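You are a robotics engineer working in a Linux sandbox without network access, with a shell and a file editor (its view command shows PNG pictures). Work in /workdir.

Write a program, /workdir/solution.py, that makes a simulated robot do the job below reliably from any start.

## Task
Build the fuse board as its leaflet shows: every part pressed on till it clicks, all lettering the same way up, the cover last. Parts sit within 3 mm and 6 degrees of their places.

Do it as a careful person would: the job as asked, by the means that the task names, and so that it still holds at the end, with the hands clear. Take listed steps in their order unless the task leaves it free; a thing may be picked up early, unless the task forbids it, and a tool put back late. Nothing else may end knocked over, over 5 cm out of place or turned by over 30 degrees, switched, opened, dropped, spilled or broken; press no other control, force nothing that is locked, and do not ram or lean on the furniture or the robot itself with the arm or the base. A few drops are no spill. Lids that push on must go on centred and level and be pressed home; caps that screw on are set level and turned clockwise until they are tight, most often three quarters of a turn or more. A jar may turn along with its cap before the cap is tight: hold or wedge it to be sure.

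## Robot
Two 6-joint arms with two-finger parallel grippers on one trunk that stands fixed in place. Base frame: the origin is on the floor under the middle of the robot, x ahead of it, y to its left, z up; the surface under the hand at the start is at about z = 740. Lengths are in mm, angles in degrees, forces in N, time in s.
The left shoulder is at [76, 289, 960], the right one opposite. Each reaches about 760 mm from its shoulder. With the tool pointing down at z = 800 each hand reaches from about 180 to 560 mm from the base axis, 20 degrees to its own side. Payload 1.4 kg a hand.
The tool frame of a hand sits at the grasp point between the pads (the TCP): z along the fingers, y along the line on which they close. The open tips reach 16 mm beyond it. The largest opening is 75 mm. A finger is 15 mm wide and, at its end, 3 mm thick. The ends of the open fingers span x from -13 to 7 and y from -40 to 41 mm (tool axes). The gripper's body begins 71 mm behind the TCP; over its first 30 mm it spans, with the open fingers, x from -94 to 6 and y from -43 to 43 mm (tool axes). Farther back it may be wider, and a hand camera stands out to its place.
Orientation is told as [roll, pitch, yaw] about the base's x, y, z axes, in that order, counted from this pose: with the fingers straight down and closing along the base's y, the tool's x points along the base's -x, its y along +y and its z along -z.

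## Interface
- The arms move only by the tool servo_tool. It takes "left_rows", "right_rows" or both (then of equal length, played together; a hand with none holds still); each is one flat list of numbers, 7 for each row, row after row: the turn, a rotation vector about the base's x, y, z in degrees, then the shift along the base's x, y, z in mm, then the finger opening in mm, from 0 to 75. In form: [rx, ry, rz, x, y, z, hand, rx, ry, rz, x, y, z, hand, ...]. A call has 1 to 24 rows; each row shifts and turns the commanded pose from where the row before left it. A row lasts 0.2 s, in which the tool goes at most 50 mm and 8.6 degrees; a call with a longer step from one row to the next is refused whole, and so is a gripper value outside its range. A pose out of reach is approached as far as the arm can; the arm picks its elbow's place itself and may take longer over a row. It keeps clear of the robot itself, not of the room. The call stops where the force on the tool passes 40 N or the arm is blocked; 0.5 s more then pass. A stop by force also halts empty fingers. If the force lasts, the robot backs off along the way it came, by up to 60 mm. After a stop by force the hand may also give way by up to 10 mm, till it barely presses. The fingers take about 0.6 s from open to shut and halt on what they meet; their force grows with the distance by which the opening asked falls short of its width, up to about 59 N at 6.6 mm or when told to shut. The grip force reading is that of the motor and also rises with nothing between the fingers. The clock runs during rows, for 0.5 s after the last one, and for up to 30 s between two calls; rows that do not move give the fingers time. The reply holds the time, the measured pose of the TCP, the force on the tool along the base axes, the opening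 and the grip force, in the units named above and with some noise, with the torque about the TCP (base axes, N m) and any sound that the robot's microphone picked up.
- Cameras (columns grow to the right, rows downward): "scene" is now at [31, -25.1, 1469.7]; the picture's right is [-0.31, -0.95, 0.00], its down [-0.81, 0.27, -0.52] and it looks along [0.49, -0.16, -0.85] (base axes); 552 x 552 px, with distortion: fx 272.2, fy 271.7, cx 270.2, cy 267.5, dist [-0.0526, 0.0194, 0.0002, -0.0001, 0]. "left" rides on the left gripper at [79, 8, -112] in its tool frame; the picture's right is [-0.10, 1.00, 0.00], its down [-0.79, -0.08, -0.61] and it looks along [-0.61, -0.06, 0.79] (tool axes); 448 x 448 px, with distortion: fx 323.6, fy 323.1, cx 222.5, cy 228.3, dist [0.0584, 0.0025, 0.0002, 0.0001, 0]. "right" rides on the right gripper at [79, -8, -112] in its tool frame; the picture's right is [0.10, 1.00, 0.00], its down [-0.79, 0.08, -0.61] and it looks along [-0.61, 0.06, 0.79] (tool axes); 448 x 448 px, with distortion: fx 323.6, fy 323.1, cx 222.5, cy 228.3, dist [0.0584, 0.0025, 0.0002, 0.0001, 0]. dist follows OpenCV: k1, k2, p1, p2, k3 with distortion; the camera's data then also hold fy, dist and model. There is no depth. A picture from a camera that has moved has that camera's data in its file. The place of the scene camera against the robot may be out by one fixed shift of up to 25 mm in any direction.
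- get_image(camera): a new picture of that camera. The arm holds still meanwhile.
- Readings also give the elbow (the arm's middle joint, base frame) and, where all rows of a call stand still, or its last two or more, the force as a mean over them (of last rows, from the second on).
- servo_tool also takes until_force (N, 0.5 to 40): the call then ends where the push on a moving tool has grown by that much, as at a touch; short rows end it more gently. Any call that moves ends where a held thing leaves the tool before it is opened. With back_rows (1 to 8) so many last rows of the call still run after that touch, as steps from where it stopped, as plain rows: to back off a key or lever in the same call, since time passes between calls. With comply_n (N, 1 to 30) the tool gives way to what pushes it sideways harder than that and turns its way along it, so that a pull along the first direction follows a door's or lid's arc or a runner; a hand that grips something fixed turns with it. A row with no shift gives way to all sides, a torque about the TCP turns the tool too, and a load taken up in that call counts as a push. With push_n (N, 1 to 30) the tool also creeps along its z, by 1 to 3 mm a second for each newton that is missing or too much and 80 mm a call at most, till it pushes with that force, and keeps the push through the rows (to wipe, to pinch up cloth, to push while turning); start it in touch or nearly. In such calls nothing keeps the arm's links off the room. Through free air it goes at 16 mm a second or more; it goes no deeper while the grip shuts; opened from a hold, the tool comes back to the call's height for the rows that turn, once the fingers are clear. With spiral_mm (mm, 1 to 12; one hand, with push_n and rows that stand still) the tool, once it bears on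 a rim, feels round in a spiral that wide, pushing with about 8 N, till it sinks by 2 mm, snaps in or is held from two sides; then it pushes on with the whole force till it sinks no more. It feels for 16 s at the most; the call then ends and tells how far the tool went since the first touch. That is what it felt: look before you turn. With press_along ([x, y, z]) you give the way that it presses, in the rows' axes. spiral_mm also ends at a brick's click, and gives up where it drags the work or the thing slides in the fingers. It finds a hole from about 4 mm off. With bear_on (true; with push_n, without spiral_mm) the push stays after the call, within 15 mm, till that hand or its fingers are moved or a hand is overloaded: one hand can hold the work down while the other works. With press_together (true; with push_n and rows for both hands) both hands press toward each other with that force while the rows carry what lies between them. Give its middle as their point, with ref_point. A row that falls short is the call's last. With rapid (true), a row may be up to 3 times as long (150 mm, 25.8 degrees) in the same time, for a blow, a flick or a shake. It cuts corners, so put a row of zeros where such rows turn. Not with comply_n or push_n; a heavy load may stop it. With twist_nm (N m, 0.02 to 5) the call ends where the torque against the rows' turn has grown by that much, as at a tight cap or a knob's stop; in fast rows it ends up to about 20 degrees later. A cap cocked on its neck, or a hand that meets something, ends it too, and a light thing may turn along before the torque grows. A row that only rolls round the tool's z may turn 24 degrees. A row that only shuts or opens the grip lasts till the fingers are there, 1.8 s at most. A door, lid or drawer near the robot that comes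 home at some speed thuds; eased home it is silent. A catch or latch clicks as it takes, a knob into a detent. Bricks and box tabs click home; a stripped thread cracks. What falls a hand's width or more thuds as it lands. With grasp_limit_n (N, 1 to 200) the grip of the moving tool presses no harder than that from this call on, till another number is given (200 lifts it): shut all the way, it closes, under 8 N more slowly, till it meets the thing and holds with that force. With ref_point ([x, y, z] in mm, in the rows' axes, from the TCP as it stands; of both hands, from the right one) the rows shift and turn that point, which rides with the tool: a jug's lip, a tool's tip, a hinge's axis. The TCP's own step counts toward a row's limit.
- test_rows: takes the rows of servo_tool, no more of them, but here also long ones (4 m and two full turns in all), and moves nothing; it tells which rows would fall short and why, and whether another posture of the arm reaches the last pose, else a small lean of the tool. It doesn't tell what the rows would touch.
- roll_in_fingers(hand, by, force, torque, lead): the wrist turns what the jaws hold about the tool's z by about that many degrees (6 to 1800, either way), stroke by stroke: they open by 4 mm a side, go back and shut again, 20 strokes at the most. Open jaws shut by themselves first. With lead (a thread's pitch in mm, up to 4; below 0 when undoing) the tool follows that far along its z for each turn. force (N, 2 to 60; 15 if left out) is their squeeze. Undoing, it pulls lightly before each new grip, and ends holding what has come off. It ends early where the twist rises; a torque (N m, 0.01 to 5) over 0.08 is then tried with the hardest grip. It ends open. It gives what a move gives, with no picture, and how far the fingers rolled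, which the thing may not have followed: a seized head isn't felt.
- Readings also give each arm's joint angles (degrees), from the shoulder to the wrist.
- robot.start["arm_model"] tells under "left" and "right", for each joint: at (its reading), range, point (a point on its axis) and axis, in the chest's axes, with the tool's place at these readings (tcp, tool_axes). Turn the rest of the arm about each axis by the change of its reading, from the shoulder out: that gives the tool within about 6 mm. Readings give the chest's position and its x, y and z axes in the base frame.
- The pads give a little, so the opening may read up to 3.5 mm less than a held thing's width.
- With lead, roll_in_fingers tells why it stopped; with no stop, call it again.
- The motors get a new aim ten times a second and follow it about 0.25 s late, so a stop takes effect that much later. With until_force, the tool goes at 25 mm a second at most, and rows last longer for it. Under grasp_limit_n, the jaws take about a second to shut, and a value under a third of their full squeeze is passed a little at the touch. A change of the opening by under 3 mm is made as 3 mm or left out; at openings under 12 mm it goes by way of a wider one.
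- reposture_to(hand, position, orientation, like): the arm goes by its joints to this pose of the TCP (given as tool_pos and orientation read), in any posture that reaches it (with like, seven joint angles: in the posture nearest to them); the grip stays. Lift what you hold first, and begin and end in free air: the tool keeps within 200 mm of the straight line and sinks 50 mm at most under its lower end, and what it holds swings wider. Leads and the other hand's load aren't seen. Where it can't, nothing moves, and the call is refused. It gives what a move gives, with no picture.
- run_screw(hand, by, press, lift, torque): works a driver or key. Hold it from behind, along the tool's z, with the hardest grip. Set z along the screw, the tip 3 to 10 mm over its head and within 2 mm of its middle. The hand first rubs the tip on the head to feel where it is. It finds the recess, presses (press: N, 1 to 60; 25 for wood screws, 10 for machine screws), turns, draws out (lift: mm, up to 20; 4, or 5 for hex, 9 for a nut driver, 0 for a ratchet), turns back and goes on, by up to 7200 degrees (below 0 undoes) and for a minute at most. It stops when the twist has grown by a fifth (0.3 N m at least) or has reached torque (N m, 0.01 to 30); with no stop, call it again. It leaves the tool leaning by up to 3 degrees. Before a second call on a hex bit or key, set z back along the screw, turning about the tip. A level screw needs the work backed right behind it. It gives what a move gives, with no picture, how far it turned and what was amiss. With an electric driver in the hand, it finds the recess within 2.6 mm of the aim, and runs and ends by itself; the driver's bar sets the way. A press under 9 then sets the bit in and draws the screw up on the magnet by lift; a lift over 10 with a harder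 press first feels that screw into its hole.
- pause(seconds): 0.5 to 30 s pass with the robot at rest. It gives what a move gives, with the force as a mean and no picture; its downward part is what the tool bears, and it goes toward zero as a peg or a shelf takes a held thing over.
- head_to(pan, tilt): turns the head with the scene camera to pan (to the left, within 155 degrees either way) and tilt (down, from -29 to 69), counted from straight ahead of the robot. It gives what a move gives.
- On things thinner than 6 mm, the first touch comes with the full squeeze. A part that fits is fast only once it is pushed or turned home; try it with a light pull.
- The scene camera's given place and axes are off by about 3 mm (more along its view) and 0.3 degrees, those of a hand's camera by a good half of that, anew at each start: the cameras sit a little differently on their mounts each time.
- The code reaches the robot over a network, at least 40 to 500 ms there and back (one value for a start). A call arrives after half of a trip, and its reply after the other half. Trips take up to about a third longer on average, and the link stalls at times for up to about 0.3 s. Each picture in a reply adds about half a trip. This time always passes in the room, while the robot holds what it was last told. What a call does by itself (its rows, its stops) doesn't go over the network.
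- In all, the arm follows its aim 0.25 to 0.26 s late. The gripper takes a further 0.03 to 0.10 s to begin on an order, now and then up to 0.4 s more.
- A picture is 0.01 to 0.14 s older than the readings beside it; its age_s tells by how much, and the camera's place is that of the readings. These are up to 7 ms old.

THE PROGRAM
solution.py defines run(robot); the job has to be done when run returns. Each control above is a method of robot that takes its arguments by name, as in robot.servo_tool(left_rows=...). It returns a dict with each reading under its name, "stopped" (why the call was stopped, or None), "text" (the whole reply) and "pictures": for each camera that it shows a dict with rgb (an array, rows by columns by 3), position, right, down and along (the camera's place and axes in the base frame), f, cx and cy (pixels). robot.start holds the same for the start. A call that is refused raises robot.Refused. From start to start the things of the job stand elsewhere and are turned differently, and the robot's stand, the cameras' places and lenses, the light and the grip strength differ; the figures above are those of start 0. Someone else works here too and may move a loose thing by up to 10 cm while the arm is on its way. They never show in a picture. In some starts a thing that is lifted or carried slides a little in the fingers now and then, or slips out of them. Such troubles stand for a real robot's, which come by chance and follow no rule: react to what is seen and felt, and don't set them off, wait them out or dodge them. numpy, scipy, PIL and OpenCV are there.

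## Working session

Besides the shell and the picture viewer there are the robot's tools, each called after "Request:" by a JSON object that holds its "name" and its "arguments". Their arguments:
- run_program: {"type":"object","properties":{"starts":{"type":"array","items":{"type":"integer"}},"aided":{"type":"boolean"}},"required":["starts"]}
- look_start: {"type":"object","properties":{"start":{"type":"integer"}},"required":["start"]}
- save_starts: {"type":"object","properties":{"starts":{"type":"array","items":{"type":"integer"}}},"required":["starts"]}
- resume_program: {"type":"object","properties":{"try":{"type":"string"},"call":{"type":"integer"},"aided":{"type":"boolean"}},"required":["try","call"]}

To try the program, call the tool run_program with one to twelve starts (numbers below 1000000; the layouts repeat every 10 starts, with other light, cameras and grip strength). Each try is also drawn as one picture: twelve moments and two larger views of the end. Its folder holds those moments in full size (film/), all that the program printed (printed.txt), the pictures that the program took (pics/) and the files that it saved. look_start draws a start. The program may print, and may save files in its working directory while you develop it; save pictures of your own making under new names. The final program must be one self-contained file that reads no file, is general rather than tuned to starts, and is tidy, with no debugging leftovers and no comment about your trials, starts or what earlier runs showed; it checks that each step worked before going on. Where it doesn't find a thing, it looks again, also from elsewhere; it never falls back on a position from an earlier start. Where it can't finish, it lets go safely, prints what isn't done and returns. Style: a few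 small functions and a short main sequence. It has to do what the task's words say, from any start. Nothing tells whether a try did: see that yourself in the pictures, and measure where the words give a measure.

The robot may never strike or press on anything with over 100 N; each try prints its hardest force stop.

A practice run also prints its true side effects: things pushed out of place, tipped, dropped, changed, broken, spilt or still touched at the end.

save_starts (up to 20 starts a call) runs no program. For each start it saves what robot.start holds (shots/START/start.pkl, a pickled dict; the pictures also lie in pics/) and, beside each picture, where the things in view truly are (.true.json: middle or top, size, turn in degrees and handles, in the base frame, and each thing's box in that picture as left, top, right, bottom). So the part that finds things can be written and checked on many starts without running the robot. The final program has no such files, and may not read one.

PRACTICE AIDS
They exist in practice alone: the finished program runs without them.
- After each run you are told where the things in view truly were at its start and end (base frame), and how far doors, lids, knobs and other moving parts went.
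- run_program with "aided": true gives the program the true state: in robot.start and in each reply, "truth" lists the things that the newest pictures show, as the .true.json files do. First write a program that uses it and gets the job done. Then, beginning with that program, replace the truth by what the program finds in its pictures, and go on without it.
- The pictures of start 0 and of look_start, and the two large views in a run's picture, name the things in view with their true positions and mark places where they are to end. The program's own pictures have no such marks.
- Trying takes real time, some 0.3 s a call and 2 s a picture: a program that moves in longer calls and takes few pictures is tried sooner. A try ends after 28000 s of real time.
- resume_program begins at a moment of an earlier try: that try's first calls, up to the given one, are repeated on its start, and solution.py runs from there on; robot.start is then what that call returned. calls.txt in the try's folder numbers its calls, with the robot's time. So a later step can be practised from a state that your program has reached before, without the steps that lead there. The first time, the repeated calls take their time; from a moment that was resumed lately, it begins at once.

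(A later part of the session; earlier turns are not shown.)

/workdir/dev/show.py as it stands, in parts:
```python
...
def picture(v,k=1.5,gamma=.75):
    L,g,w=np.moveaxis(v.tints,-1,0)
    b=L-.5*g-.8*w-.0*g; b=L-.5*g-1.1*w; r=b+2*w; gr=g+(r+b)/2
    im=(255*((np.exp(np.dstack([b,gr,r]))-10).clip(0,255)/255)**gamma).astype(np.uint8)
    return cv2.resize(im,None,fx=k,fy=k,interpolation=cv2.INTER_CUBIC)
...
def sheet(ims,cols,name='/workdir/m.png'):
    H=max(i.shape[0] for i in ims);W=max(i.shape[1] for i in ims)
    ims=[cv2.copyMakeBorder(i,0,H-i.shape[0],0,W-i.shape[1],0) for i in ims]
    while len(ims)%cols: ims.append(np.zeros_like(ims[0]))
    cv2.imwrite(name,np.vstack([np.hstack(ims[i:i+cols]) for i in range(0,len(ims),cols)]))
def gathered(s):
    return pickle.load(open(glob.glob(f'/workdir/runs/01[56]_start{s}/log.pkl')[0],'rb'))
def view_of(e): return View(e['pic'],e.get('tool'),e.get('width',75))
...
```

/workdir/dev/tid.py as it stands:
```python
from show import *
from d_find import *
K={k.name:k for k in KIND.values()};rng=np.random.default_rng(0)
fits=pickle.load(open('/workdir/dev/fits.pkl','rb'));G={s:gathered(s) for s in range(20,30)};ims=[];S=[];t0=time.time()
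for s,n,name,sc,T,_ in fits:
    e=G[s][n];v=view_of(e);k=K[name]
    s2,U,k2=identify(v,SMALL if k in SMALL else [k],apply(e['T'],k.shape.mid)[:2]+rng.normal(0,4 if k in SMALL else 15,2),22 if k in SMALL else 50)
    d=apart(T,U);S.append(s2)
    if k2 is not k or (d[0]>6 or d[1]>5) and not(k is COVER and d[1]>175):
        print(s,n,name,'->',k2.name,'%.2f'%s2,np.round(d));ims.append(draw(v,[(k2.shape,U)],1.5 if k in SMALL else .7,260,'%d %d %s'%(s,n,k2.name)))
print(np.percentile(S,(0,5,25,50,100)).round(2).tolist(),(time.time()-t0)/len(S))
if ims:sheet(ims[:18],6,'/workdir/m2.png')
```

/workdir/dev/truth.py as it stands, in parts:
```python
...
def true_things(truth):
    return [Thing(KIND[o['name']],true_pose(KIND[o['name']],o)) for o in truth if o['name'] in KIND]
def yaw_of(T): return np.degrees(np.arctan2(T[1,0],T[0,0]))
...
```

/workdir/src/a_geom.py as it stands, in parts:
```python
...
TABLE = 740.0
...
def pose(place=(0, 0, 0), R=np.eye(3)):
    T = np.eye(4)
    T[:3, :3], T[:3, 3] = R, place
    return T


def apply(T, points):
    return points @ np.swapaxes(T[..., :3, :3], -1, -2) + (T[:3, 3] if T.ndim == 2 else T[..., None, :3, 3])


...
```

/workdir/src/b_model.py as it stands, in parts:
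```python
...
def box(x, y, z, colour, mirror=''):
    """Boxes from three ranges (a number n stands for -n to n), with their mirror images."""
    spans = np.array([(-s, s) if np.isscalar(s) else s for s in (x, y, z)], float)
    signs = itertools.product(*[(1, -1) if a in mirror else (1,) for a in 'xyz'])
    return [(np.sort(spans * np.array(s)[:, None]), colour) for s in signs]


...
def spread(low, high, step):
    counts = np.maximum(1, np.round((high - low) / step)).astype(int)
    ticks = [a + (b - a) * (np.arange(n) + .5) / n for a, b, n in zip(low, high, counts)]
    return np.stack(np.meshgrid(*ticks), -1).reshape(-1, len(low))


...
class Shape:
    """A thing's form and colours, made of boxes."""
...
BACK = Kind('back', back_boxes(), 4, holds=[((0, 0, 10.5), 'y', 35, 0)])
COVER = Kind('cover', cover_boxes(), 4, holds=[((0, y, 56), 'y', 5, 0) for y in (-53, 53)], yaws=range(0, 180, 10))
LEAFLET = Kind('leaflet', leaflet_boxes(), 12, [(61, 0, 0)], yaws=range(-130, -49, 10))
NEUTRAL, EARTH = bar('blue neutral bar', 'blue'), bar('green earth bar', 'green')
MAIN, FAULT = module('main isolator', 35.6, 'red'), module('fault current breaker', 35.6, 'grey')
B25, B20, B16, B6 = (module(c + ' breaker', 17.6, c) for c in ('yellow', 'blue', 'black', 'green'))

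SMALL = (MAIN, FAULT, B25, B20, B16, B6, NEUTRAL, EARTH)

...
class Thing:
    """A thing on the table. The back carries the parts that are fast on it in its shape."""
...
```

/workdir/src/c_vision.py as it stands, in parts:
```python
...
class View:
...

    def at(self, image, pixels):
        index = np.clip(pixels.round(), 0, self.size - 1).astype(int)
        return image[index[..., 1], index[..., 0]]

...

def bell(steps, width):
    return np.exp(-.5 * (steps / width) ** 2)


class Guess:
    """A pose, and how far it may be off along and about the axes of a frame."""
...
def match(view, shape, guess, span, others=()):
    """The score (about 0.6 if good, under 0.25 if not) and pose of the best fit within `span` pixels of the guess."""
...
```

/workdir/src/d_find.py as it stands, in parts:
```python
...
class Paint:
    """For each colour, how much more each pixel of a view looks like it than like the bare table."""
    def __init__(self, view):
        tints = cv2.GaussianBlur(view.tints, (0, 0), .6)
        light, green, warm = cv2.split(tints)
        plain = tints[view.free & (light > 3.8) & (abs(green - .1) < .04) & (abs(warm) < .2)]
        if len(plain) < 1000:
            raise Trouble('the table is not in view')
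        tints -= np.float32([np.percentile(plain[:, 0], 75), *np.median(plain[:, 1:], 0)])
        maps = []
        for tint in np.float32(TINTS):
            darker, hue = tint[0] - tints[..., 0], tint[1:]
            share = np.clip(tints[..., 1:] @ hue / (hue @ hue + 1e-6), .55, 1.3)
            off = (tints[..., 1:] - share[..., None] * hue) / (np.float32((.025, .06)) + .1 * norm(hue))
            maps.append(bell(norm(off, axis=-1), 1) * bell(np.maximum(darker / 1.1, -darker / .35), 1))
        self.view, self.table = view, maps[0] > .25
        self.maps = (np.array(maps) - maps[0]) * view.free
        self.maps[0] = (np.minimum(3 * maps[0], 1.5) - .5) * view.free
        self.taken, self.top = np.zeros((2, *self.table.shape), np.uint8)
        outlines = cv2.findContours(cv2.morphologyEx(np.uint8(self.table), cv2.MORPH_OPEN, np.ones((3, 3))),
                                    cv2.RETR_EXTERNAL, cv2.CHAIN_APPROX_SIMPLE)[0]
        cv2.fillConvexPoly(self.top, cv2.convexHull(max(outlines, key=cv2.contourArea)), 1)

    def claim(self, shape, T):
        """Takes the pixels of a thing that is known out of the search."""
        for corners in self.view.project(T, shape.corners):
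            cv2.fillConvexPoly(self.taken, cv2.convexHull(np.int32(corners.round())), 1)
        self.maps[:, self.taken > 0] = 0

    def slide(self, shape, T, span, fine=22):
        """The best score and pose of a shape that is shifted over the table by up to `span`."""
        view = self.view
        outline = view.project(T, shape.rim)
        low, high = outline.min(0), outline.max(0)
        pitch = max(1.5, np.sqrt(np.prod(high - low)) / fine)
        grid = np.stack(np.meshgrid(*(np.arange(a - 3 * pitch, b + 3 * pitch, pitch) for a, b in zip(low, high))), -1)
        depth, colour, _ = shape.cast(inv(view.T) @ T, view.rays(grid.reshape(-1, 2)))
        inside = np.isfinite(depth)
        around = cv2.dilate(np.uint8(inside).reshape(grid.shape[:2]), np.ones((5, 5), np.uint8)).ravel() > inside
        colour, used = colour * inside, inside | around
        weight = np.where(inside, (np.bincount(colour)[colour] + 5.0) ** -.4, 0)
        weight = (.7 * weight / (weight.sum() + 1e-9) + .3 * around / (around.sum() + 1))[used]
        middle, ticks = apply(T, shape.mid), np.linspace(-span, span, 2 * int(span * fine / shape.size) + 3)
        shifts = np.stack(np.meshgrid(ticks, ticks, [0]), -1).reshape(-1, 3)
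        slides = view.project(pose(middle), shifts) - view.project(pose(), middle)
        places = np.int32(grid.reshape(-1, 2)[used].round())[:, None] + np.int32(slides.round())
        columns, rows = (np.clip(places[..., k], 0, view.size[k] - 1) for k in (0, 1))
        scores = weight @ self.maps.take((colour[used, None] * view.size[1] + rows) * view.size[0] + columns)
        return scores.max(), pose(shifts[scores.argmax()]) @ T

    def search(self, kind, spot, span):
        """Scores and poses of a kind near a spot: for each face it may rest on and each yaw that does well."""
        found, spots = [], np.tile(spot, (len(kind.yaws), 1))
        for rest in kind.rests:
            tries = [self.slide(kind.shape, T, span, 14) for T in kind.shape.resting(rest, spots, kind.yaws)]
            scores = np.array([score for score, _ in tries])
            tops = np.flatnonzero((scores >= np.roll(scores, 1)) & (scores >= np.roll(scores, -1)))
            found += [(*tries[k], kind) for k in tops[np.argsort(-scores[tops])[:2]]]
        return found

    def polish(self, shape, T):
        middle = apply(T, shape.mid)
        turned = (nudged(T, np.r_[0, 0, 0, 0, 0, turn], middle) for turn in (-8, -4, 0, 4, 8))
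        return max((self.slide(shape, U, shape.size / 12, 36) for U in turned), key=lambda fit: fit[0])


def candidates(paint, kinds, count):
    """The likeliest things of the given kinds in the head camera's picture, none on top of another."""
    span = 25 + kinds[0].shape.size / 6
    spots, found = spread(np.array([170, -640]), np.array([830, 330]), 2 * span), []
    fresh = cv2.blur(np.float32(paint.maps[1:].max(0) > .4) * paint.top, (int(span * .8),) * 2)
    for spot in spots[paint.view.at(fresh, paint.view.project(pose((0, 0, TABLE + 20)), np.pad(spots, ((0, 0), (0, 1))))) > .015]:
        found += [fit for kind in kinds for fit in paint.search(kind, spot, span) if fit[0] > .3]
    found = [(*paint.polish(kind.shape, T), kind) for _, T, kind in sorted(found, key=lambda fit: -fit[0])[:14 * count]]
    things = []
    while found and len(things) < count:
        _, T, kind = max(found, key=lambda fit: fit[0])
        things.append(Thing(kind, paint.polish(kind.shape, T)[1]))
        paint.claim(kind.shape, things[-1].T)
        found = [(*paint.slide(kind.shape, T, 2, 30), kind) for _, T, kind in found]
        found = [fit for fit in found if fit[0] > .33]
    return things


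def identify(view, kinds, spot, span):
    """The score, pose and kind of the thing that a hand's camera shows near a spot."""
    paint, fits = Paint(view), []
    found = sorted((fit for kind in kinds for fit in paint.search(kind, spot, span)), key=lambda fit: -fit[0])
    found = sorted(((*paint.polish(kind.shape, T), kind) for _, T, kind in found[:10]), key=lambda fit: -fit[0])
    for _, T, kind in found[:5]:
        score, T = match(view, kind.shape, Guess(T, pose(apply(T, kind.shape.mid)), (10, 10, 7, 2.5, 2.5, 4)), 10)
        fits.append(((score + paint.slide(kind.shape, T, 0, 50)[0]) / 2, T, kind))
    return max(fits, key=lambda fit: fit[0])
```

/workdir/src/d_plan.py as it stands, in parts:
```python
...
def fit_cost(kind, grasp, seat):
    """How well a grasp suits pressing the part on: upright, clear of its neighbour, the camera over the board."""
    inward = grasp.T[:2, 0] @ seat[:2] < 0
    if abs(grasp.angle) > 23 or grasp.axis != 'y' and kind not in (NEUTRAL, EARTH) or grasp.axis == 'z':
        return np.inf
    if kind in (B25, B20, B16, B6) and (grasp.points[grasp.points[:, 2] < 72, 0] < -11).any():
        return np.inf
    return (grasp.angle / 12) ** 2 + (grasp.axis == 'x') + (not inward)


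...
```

View /workdir/m.png

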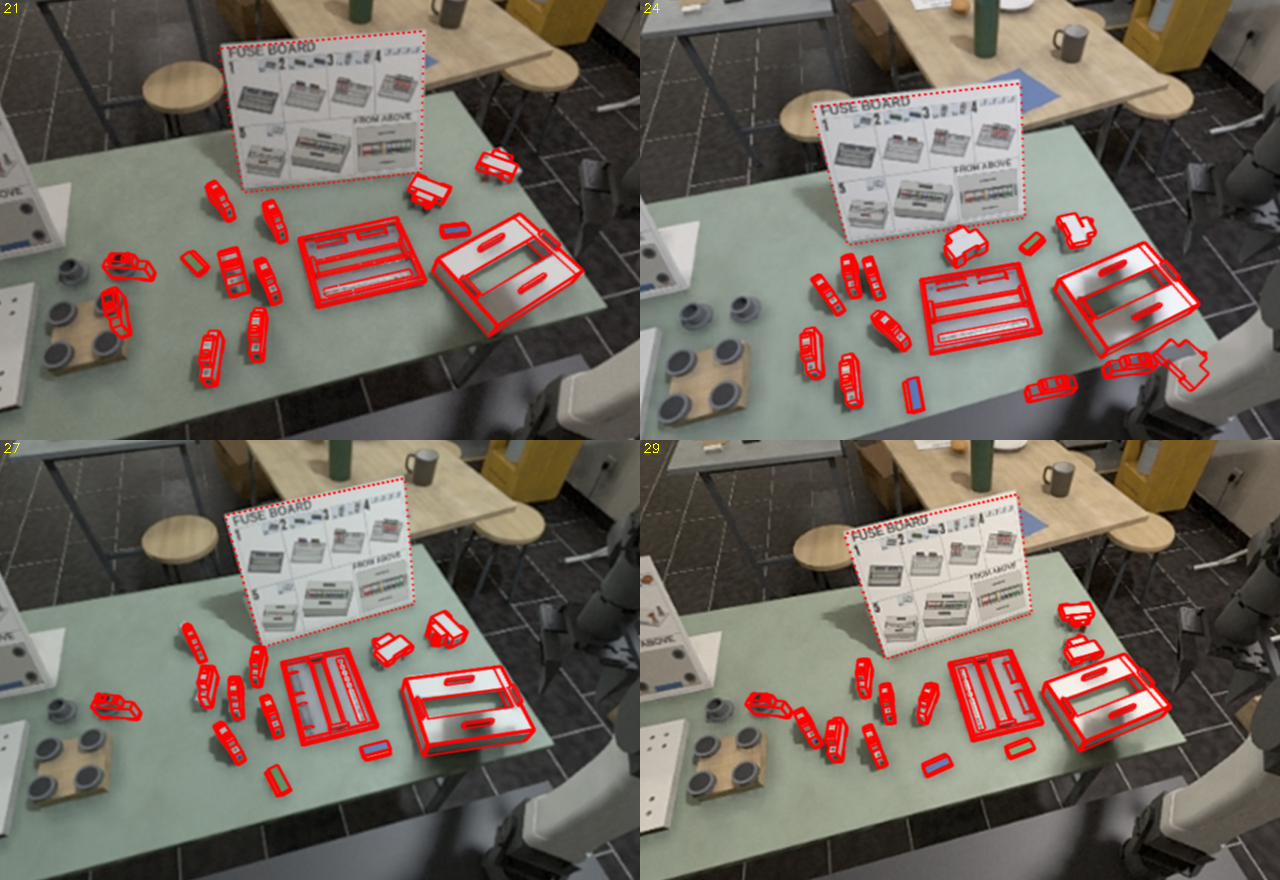

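View /workdir/m2.png

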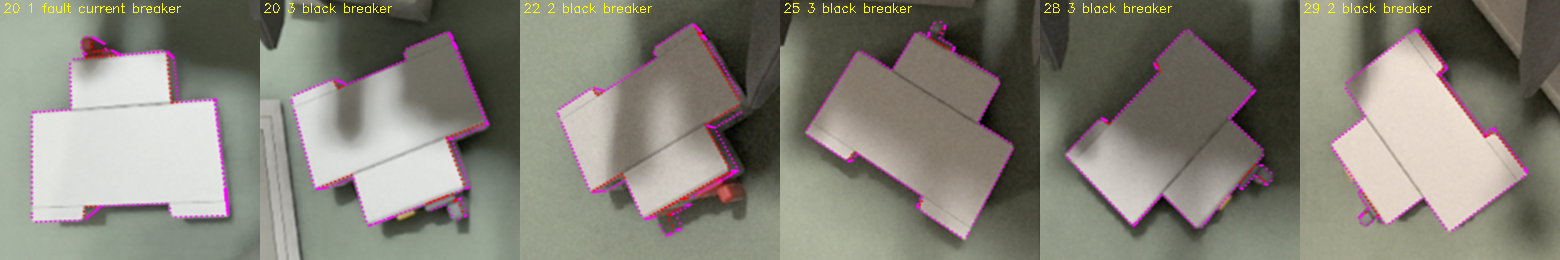

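```bash
cd /workdir; python3 - <<'E'
s=open('src/d_find.py').read()
a=s.index('def candidates(')
s=s[:a]+'''def find(paint, kind):
    """The score and pose of a big thing in the head camera's picture."""
    spots = spread(np.array([170, -640]), np.array([850, 330]), 150)
    found = [fit for spot in spots for fit in paint.search(kind, spot, 80)]
    found = [paint.polish(kind.shape, T) for _, T in ranked(found)[:6]]
    return paint.polish(kind.shape, ranked(found)[0][1])


def blobs(paint):
    """Spots on the table where the head camera's picture shows something small, the likeliest first."""
    loose = np.float32(~paint.table) * paint.top * (paint.taken == 0)
    likely = cv2.GaussianBlur(paint.maps[1:].max(0) * loose, (0, 0), 3) - cv2.GaussianBlur(loose, (0, 0), 16)
    rows, columns = np.nonzero((likely >= cv2.dilate(likely, np.ones((9, 9)))) & (likely > .12))
    spots = paint.view.spots(np.column_stack([columns, rows]), TABLE + 25)
    outside = np.maximum(0, norm(spots - (400, -170), axis=1) - 400)
    return [spot for _, spot in ranked(zip(likely[rows, columns] - outside / 200, spots)) if norm(spot - (400, -170)) < 600]


def identify(view, kinds, spot, span, known=()):
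    """The score, pose and kind of the thing that a hand's camera shows near a spot, other than the known ones."""
    paint, fits = Paint(view), [(0, None, None)]
    found = [(*paint.polish(kind.shape, T), kind) for kind in kinds for _, T in ranked(paint.search(kind, spot, span))[:3]]
    found = [fit for fit in found if all(norm(Thing(fit[2], fit[1]).spot - other.spot) > 22 for other in known)]
    for rough, T, kind in found:
        if rough > ranked(found)[0][0] - .2:
            edges, T = match(view, kind.shape, Guess(T, pose(apply(T, kind.shape.mid)), (10, 10, 7, 2.5, 2.5, 4)), 8)
            fallen = kind in BREAKERS and T[2, 2] < .5
            fits.append(((edges + paint.slide(kind.shape, T, 0, 80, .85)[0]) / 2 - .08 * fallen, T, kind))
    return ranked(fits)[0]
'''
s=s.replace("span, fine=22):","span, fine, evenness=.4):").replace("** -.4, 0)","** -evenness, 0)").replace("+ 5.0) **","+ 8.0) **")
s=s.replace("found += [(*tries[k], kind) for k in","found += [tries[k] for k in")
s=s.replace("2 * int(span * fine / shape.size) + 3)","2 * int(np.ceil(span * fine / shape.size)) + 1)")
s=s.replace("return max((self.slide(shape, U, shape.size / 12, 36) for U in turned), key=lambda fit: fit[0])","return ranked(self.slide(shape, U, shape.size / 12, 30) for U in turned)[0]")
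s=s.replace("pitch = max(1.5,","pitch = max(1,").replace("np.ones((5, 5), np.uint8)).ravel() > inside","np.ones((2 * ring + 1,) * 2)).ravel() > inside")
s=s.replace("        grid = np.stack(np.meshgrid(*(np.arange(a - 3 * pitch, b + 3 * pitch, pitch) for a, b in zip(low, high))), -1)","        ring = 1 + fine // 14\n        grid = np.stack(np.meshgrid(*(np.arange(a - ring * pitch, b + ring * pitch, pitch) for a, b in zip(low, high))), -1)")
open('src/d_find.py','w').write(s)
s=open('src/c_vision.py').read()
s=s.replace('''    def at(self, image''','''    def spots(self, pixels, height):
        """Where the rays of pixels meet a level."""
        rays = self.rays(pixels) @ self.T[:3, :3].T
        return self.T[:2, 3] + rays[..., :2] * (height - self.T[2, 3]) / rays[..., 2:]

    def at(self, image''')
s=s.replace("return max(fits, key=lambda fit: fit[0])","return ranked(fits)[0]")
s=s.replace('''def bell(''','''def ranked(fits):
    return sorted(fits, key=lambda fit: -fit[0])


def bell(''')
open('src/c_vision.py','w').write(s)
s=open('src/b_model.py').read()
s=s.replace("SMALL = (MAIN, FAULT, B25, B20, B16, B6, NEUTRAL, EARTH)","BARS, BREAKERS = (NEUTRAL, EARTH), (B25, B20, B16, B6)\nSMALL = (MAIN, FAULT, *BREAKERS, *BARS)")
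open('src/b_model.py','w').write(s)
s=open('src/d_plan.py').read()
s=s.replace("(NEUTRAL, EARTH)","BARS").replace("(B25, B20, B16, B6)","BREAKERS")
open('src/d_plan.py','w').write(s)
E
cat > dev/tscene.py <<'E'
from show import *
from d_find import *
shifts=pickle.load(open('/workdir/dev/shifts.pkl','rb'));ims=[]
for s in range(20,30):
    e=gathered(s)[0];v=view_of(e);t0=time.time();P=Paint(v);F=[];line='';th=true_things(e['truth'])
    for k in (LEAFLET,COVER,BACK):
        sc,T=find(P,k);P.claim(k.shape,T);F.append(Thing(k,T));line+=' %.2f'%sc
        for t in th:
            if t.kind is k: line+='(%d,%d)'%(norm(t.spot-F[-1].spot),(yaw_of(t.T)-yaw_of(T)+90)%(180 if k is COVER else 360)-90)
    line+=' %.1fs'%(time.time()-t0)
    v.T=pose(shifts[s])@v.T;left=[t for t in th if t.kind in SMALL]
    for n in range(16):
        if not left:break
        B=blobs(P)
        if not B: line+=' none';break
        t=min(left,key=lambda t:norm(t.spot-B[0]));d=norm(t.spot-B[0]);line+=' %d'%d
        if abs(t.spot-B[0]).max()<38: left.remove(t);P.claim(t.shape,t.T)
        else: line+='!%s'%B[0].round();P.claim(Shape(box(25,25,25,'white'),30),pose((*B[0],TABLE+25)))
    print(s,line,[t.kind.name for t in left])
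E
python3 dev/tscene.py; sed -i 's/rng.normal(0,4 if k in SMALL else 15,2),22 if/rng.normal(0,9 if k in SMALL else 15,2),35 if/; s/if k2 is not k or/if k2 is not k or s2<.45 or/' dev/tid.py; python3 dev/tid.py
```

```text
20  0.67 0.70(15,0) 0.87(7,-2) 3.2s 11 14 17 20 20 18 7 9 7 10 []
21  0.67 0.72(15,-1) 0.88(11,-1) 3.1s 20 22 19 20 15 15 18 19 15 829![574. 253.] 16 []
22  0.67 0.68(20,-1) 0.89(18,0) 3.2s 19 6 20 18 8 2 13 7 4 7 []
23  0.68 0.72(12,1) 0.87(15,3) 3.2s 12 7 4 2 23 15 16 17 11 11 []
24  0.68 0.70(17,2) 0.87(13,1) 3.2s 1 7 352![ 173. -470.] 326![ 174. -412.] 312![ 173. -353.] 18 234![ 172. -203.] 186![ 170. -152.] 141![ 171. -103.] 284![ 172. -253.] 102![170. -58.] 19 18 146![167. 157.] 104![168. 109.] 73![169. -16.] ['blue neutral bar', 'green earth bar', 'blue breaker', 'black breaker', 'green breaker']
25  0.68 0.67(17,0) 0.88(18,-2) 3.2s 12 16 17 16 27 10 7 20 29 8 []
26  0.67 0.72(8,-1) 0.88(6,0) 3.2s 11 10 10 18 8 19 16 27 7 10 []
27  0.69 0.71(20,2) 0.89(16,1) 3.3s 5 13 5 9 16 24 15 15 13 11 []
28  0.68 0.67(5,-1) 0.89(4,-2) 3.2s 25 18 10 24 7 17 25 28 22 17 []
29  0.70 0.67(23,-2) 0.87(12,1) 3.3s 18 12 7 13 5 12 13 17 19 15 []
[0.52, 0.58, 0.66, 0.72, 0.84] 1.199721982081731
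```

```bash
cd /workdir; python3 - <<'E'
s=open('src/d_find.py').read()
a=s.index("        outlines = cv2.findContours");b=s.index("    def claim")
s=s[:a]+'''        lit = cv2.morphologyEx(np.uint8((maps[0] > .6) & (tints[..., 0] > -.4)), cv2.MORPH_OPEN, np.ones((5, 5)))
        outlines = cv2.findContours(lit, cv2.RETR_EXTERNAL, cv2.CHAIN_APPROX_SIMPLE)[0]
        cv2.fillConvexPoly(self.top, cv2.convexHull(max(outlines, key=cv2.contourArea)), 1)
        self.shaded = tints[..., 0] < -.9

'''+s[b:]
s=s.replace("""    loose = np.float32(~paint.table) * paint.top * (paint.taken == 0)
    likely = cv2.GaussianBlur(paint.maps[1:].max(0) * loose, (0, 0), 3) - cv2.GaussianBlur(loose, (0, 0), 16)
""","""    loose = np.float32(~paint.table & (paint.taken == 0))
    likely = cv2.GaussianBlur(paint.maps[1:].max(0) * loose * paint.top, (0, 0), 3) - cv2.GaussianBlur(loose, (0, 0), 16)
""")
open('src/d_find.py','w').write(s)
s=open('dev/tscene.py').read()
s+='''    im=picture(v,1);im[P.top==0]//=3;im[(P.top>0)&~P.table&~P.shaded&(cv2.dilate(P.taken,np.ones((7,7)))==0)]=(0,0,255);ims.append(im[110:440])
sheet([ims[k] for k in (0,1,3,4,5,7)],3)
'''
open('dev/tscene.py','w').write(s)
E
python3 dev/tscene.py
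```

```text
20  0.67 0.70(15,0) 0.87(7,-2) 3.2s 3 13 17 18 20 20 7 9 4 10 []
21  0.67 0.72(15,-1) 0.88(11,-1) 3.3s 20 19 19 20 15 15 18 19 15 829![574. 253.] 863![499. 280.] 879![410. 277.] 291![ 432. -361.] 175![ 719. -423.] 297![ 519. -298.] 236![ 450. -422.] ['main isolator']
22  0.67 0.68(20,-1) 0.89(18,0) 3.4s 2 13 20 18 8 13 7 4 7 5 []
23  0.68 0.72(12,1) 0.87(15,3) 3.4s 12 2 14 6 23 15 16 17 11 11 []
24  0.68 0.70(17,2) 0.87(13,1) 3.5s 3 7 18 19 18 12 20 7 4 11 []
25  0.68 0.67(17,0) 0.88(18,-2) 3.5s 16 14 17 16 31 7 20 10 29 11 []
26  0.67 0.72(8,-1) 0.88(6,0) 3.3s 11 14 10 15 8 19 16 27 7 13 []
27  0.69 0.71(20,2) 0.89(16,1) 3.3s 5 5 9 16 3 24 15 15 13 11 []
28  0.68 0.67(5,-1) 0.89(4,-2) 3.4s 25 18 18 7 17 25 28 22 29 17 []
29  0.70 0.67(23,-2) 0.87(12,1) 3.5s 18 12 5 12 13 17 19 13 13 11 []
```

View /workdir/m.png

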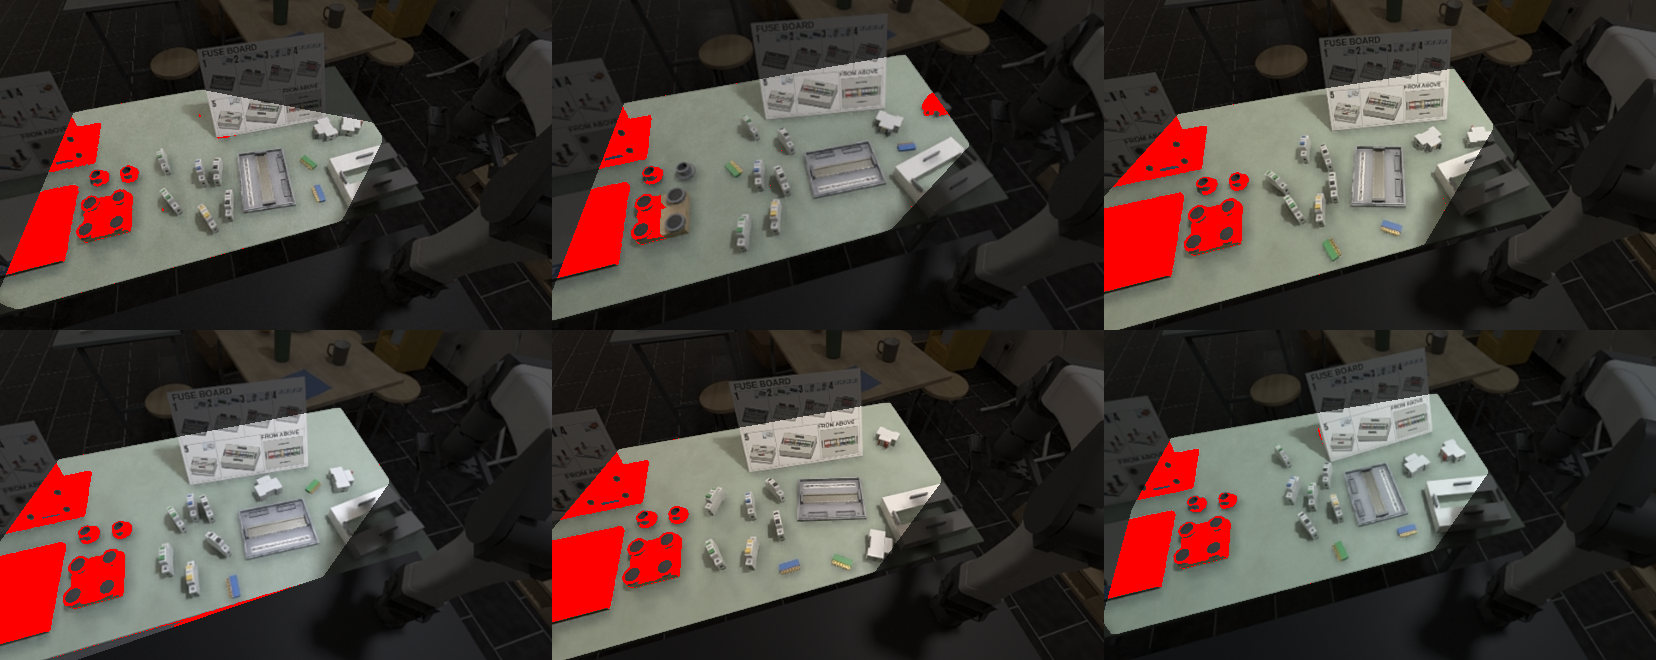

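```bash
cd /workdir; ls; ls src dev; wc -l src/*.py; cat build.py; cat src/a_geom.py
```

```text
build.py
crop.py
dev
kin0.py
lib
m.png
m2.png
mont.py
pics
runs
shots
solution.py
src
start0
state.pkl
t.py
tools_list.py
tplan.py
dev:
calib.py
fits.pkl
gather.py
obs.pkl
obs2.pkl
obs3.pkl
shifts.pkl
show.py
tann.py
tback.py
tid.py
truth.py
tscene.py

src:
a_geom.py
b_model.py
c_vision.py
d_find.py
d_plan.py
e_arm.py
  113 src/a_geom.py
  192 src/b_model.py
  186 src/c_vision.py
  102 src/d_find.py
  153 src/d_plan.py
   92 src/e_arm.py
  838 total
"""build.py [tail files...]: joins src/*.py (and dev tails) into solution.py"""
import glob,re,sys
parts=[]
for f in sorted(glob.glob('/workdir/src/?_*.py')):
    s=re.sub(r'^from [a-z]_\w+ import \*\n','',open(f).read(),flags=re.M)
    parts.append(s.strip('\n'))
for f in sys.argv[1:]: parts.append(re.sub(r'^from [a-z]_\w+ import \*\n','',open(f).read(),flags=re.M).strip('\n'))
open('/workdir/solution.py','w').write('\n\n\n'.join(parts)+'\n')
compile(open('/workdir/solution.py').read(),'solution.py','exec')
print('built',sum(p.count('\n')+3 for p in parts),'lines')
"""Builds the fuse board.

The head camera finds the things on the table. A planner chooses grasps and, where a part lies on its
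side or too far off, places to put it down on the way. Each grasp and each fit is steered by matching
a model of the thing to the hand camera's picture. A part is hooked into its place and pressed till it clicks.
"""
import itertools

import cv2
import numpy as np
from numpy.linalg import inv, norm
from scipy.spatial.transform import Rotation

TABLE = 740.0


class Trouble(Exception):
    """A step did not work; look again and try anew."""


# ---------------------------------------------------------------- poses (4 x 4, mm and degrees)

def rot(*vector):
    return Rotation.from_rotvec(vector, degrees=True).as_matrix()


def rotvec(R):
    return Rotation.from_matrix(R).as_rotvec(degrees=True)


def pose(place=(0, 0, 0), R=np.eye(3)):
    T = np.eye(4)
    T[:3, :3], T[:3, 3] = R, place
    return T


def apply(T, points):
    return points @ np.swapaxes(T[..., :3, :3], -1, -2) + (T[:3, 3] if T.ndim == 2 else T[..., None, :3, 3])


def unit(v):
    return v / np.maximum(norm(v, axis=-1, keepdims=True), 1e-9)


def raised(T, height):
    return pose((0, 0, height)) @ T


def backed(tool, way):
    return tool @ pose((0, 0, -way))


def nudged(T, change, about):
    """T shifted by change[:3] and turned by change[3:] about a point."""
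    R = rot(*change[3:])
    return pose(about - R @ about + change[:3], R) @ T


def apart(A, B):
    return norm(B[:3, 3] - A[:3, 3]), norm(rotvec(B[:3, :3] @ A[:3, :3].T))


def between(A, B, share):
    turn = rotvec(B[:3, :3] @ A[:3, :3].T)
    return pose(A[:3, 3] + share * (B[:3, 3] - A[:3, 3]), rot(*share * turn) @ A[:3, :3])


# ---------------------------------------------------------------- the arms' kinematics

DOWN = np.diag([-1.0, 1, -1])
SHOULDER = {'left': np.array([60, 300, 960.0]), 'right': np.array([60, -300, 960.0])}
SENSE = {'left': np.array([-1, 1, 1, 1, -1, -1]), 'right': np.ones(6)}
ZERO = np.array([0, 0, 90, 90, 90, 0])
LOW, HIGH = np.array([-148, -88, 2, -88, 2, -118]), np.array([173, 118, 175, 88, 178, 118])
AXES = np.array([(0, 0, 1), (0, 1, 0), (0, 1, 0), (0, 1, 0), (-1, 0, 0), (0, 0, -1)])
LINKS = [(0, 0, 0), (20, 0, 0), (0, 0, 264), (245, 0, 60), (0, 0, -74), (0, 0, 0)]


def chain(side, q):
    """The frames of the six joints and of the tool."""
    frames = [pose(SHOULDER[side])]
    for link, axis, angle in zip(LINKS, AXES, (q - ZERO) * SENSE[side]):
        frames.append(frames[-1] @ pose(link, rot(*axis * angle)))
    return frames[1:] + [frames[-1] @ pose((-44, 0, -166.3), DOWN)]


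def tool_at(side, q):
    return chain(side, q)[-1]


def joints_for(side, T):
    """Joint angles for tool poses; nan where they are out of reach."""
    R = T[..., :3, :3]
    x, y, z = np.moveaxis(T[..., :3, 3] - R @ (44, 0, 166.3) - SHOULDER[side], -1, 0)
    swing = np.arctan2(y, x)
    c, s, M = np.cos(swing)[..., None], np.sin(swing)[..., None], R @ DOWN
    out, across = c * M[..., 0, :] + s * M[..., 1, :], c * M[..., 1, :] - s * M[..., 0, :]
    pitch = np.arctan2(out[..., 2], M[..., 2, 2])
    r, z = np.hypot(x, y) - 20 + 74 * np.sin(pitch), z + 74 * np.cos(pitch)
    upper, fore = 264, np.hypot(245, 60)
    bend = (r * r + z * z - upper ** 2 - fore ** 2) / (2 * upper * fore)
    bend = np.arccos(np.where(abs(bend) <= 1, bend, np.nan))
    shoulder = np.arctan2(r, z) - np.arctan2(fore * np.sin(bend), upper + fore * np.cos(bend))
    elbow = bend - np.arctan2(245, 60)
    angles = [swing, shoulder, elbow, pitch - shoulder - elbow,
              np.arcsin(np.clip(across[..., 2], -1, 1)), -np.arctan2(across[..., 0], across[..., 1])]
    return ZERO + SENSE[side] * np.degrees(np.stack(angles, -1))


def leeway(q):
    """Degrees left to the nearest joint limit or to the stretched elbow."""
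    room = np.minimum(np.minimum(q - LOW, HIGH - q).min(-1), (q[..., 2] - 22) / 2)
    return np.where(np.isnan(room), -99, room)
```

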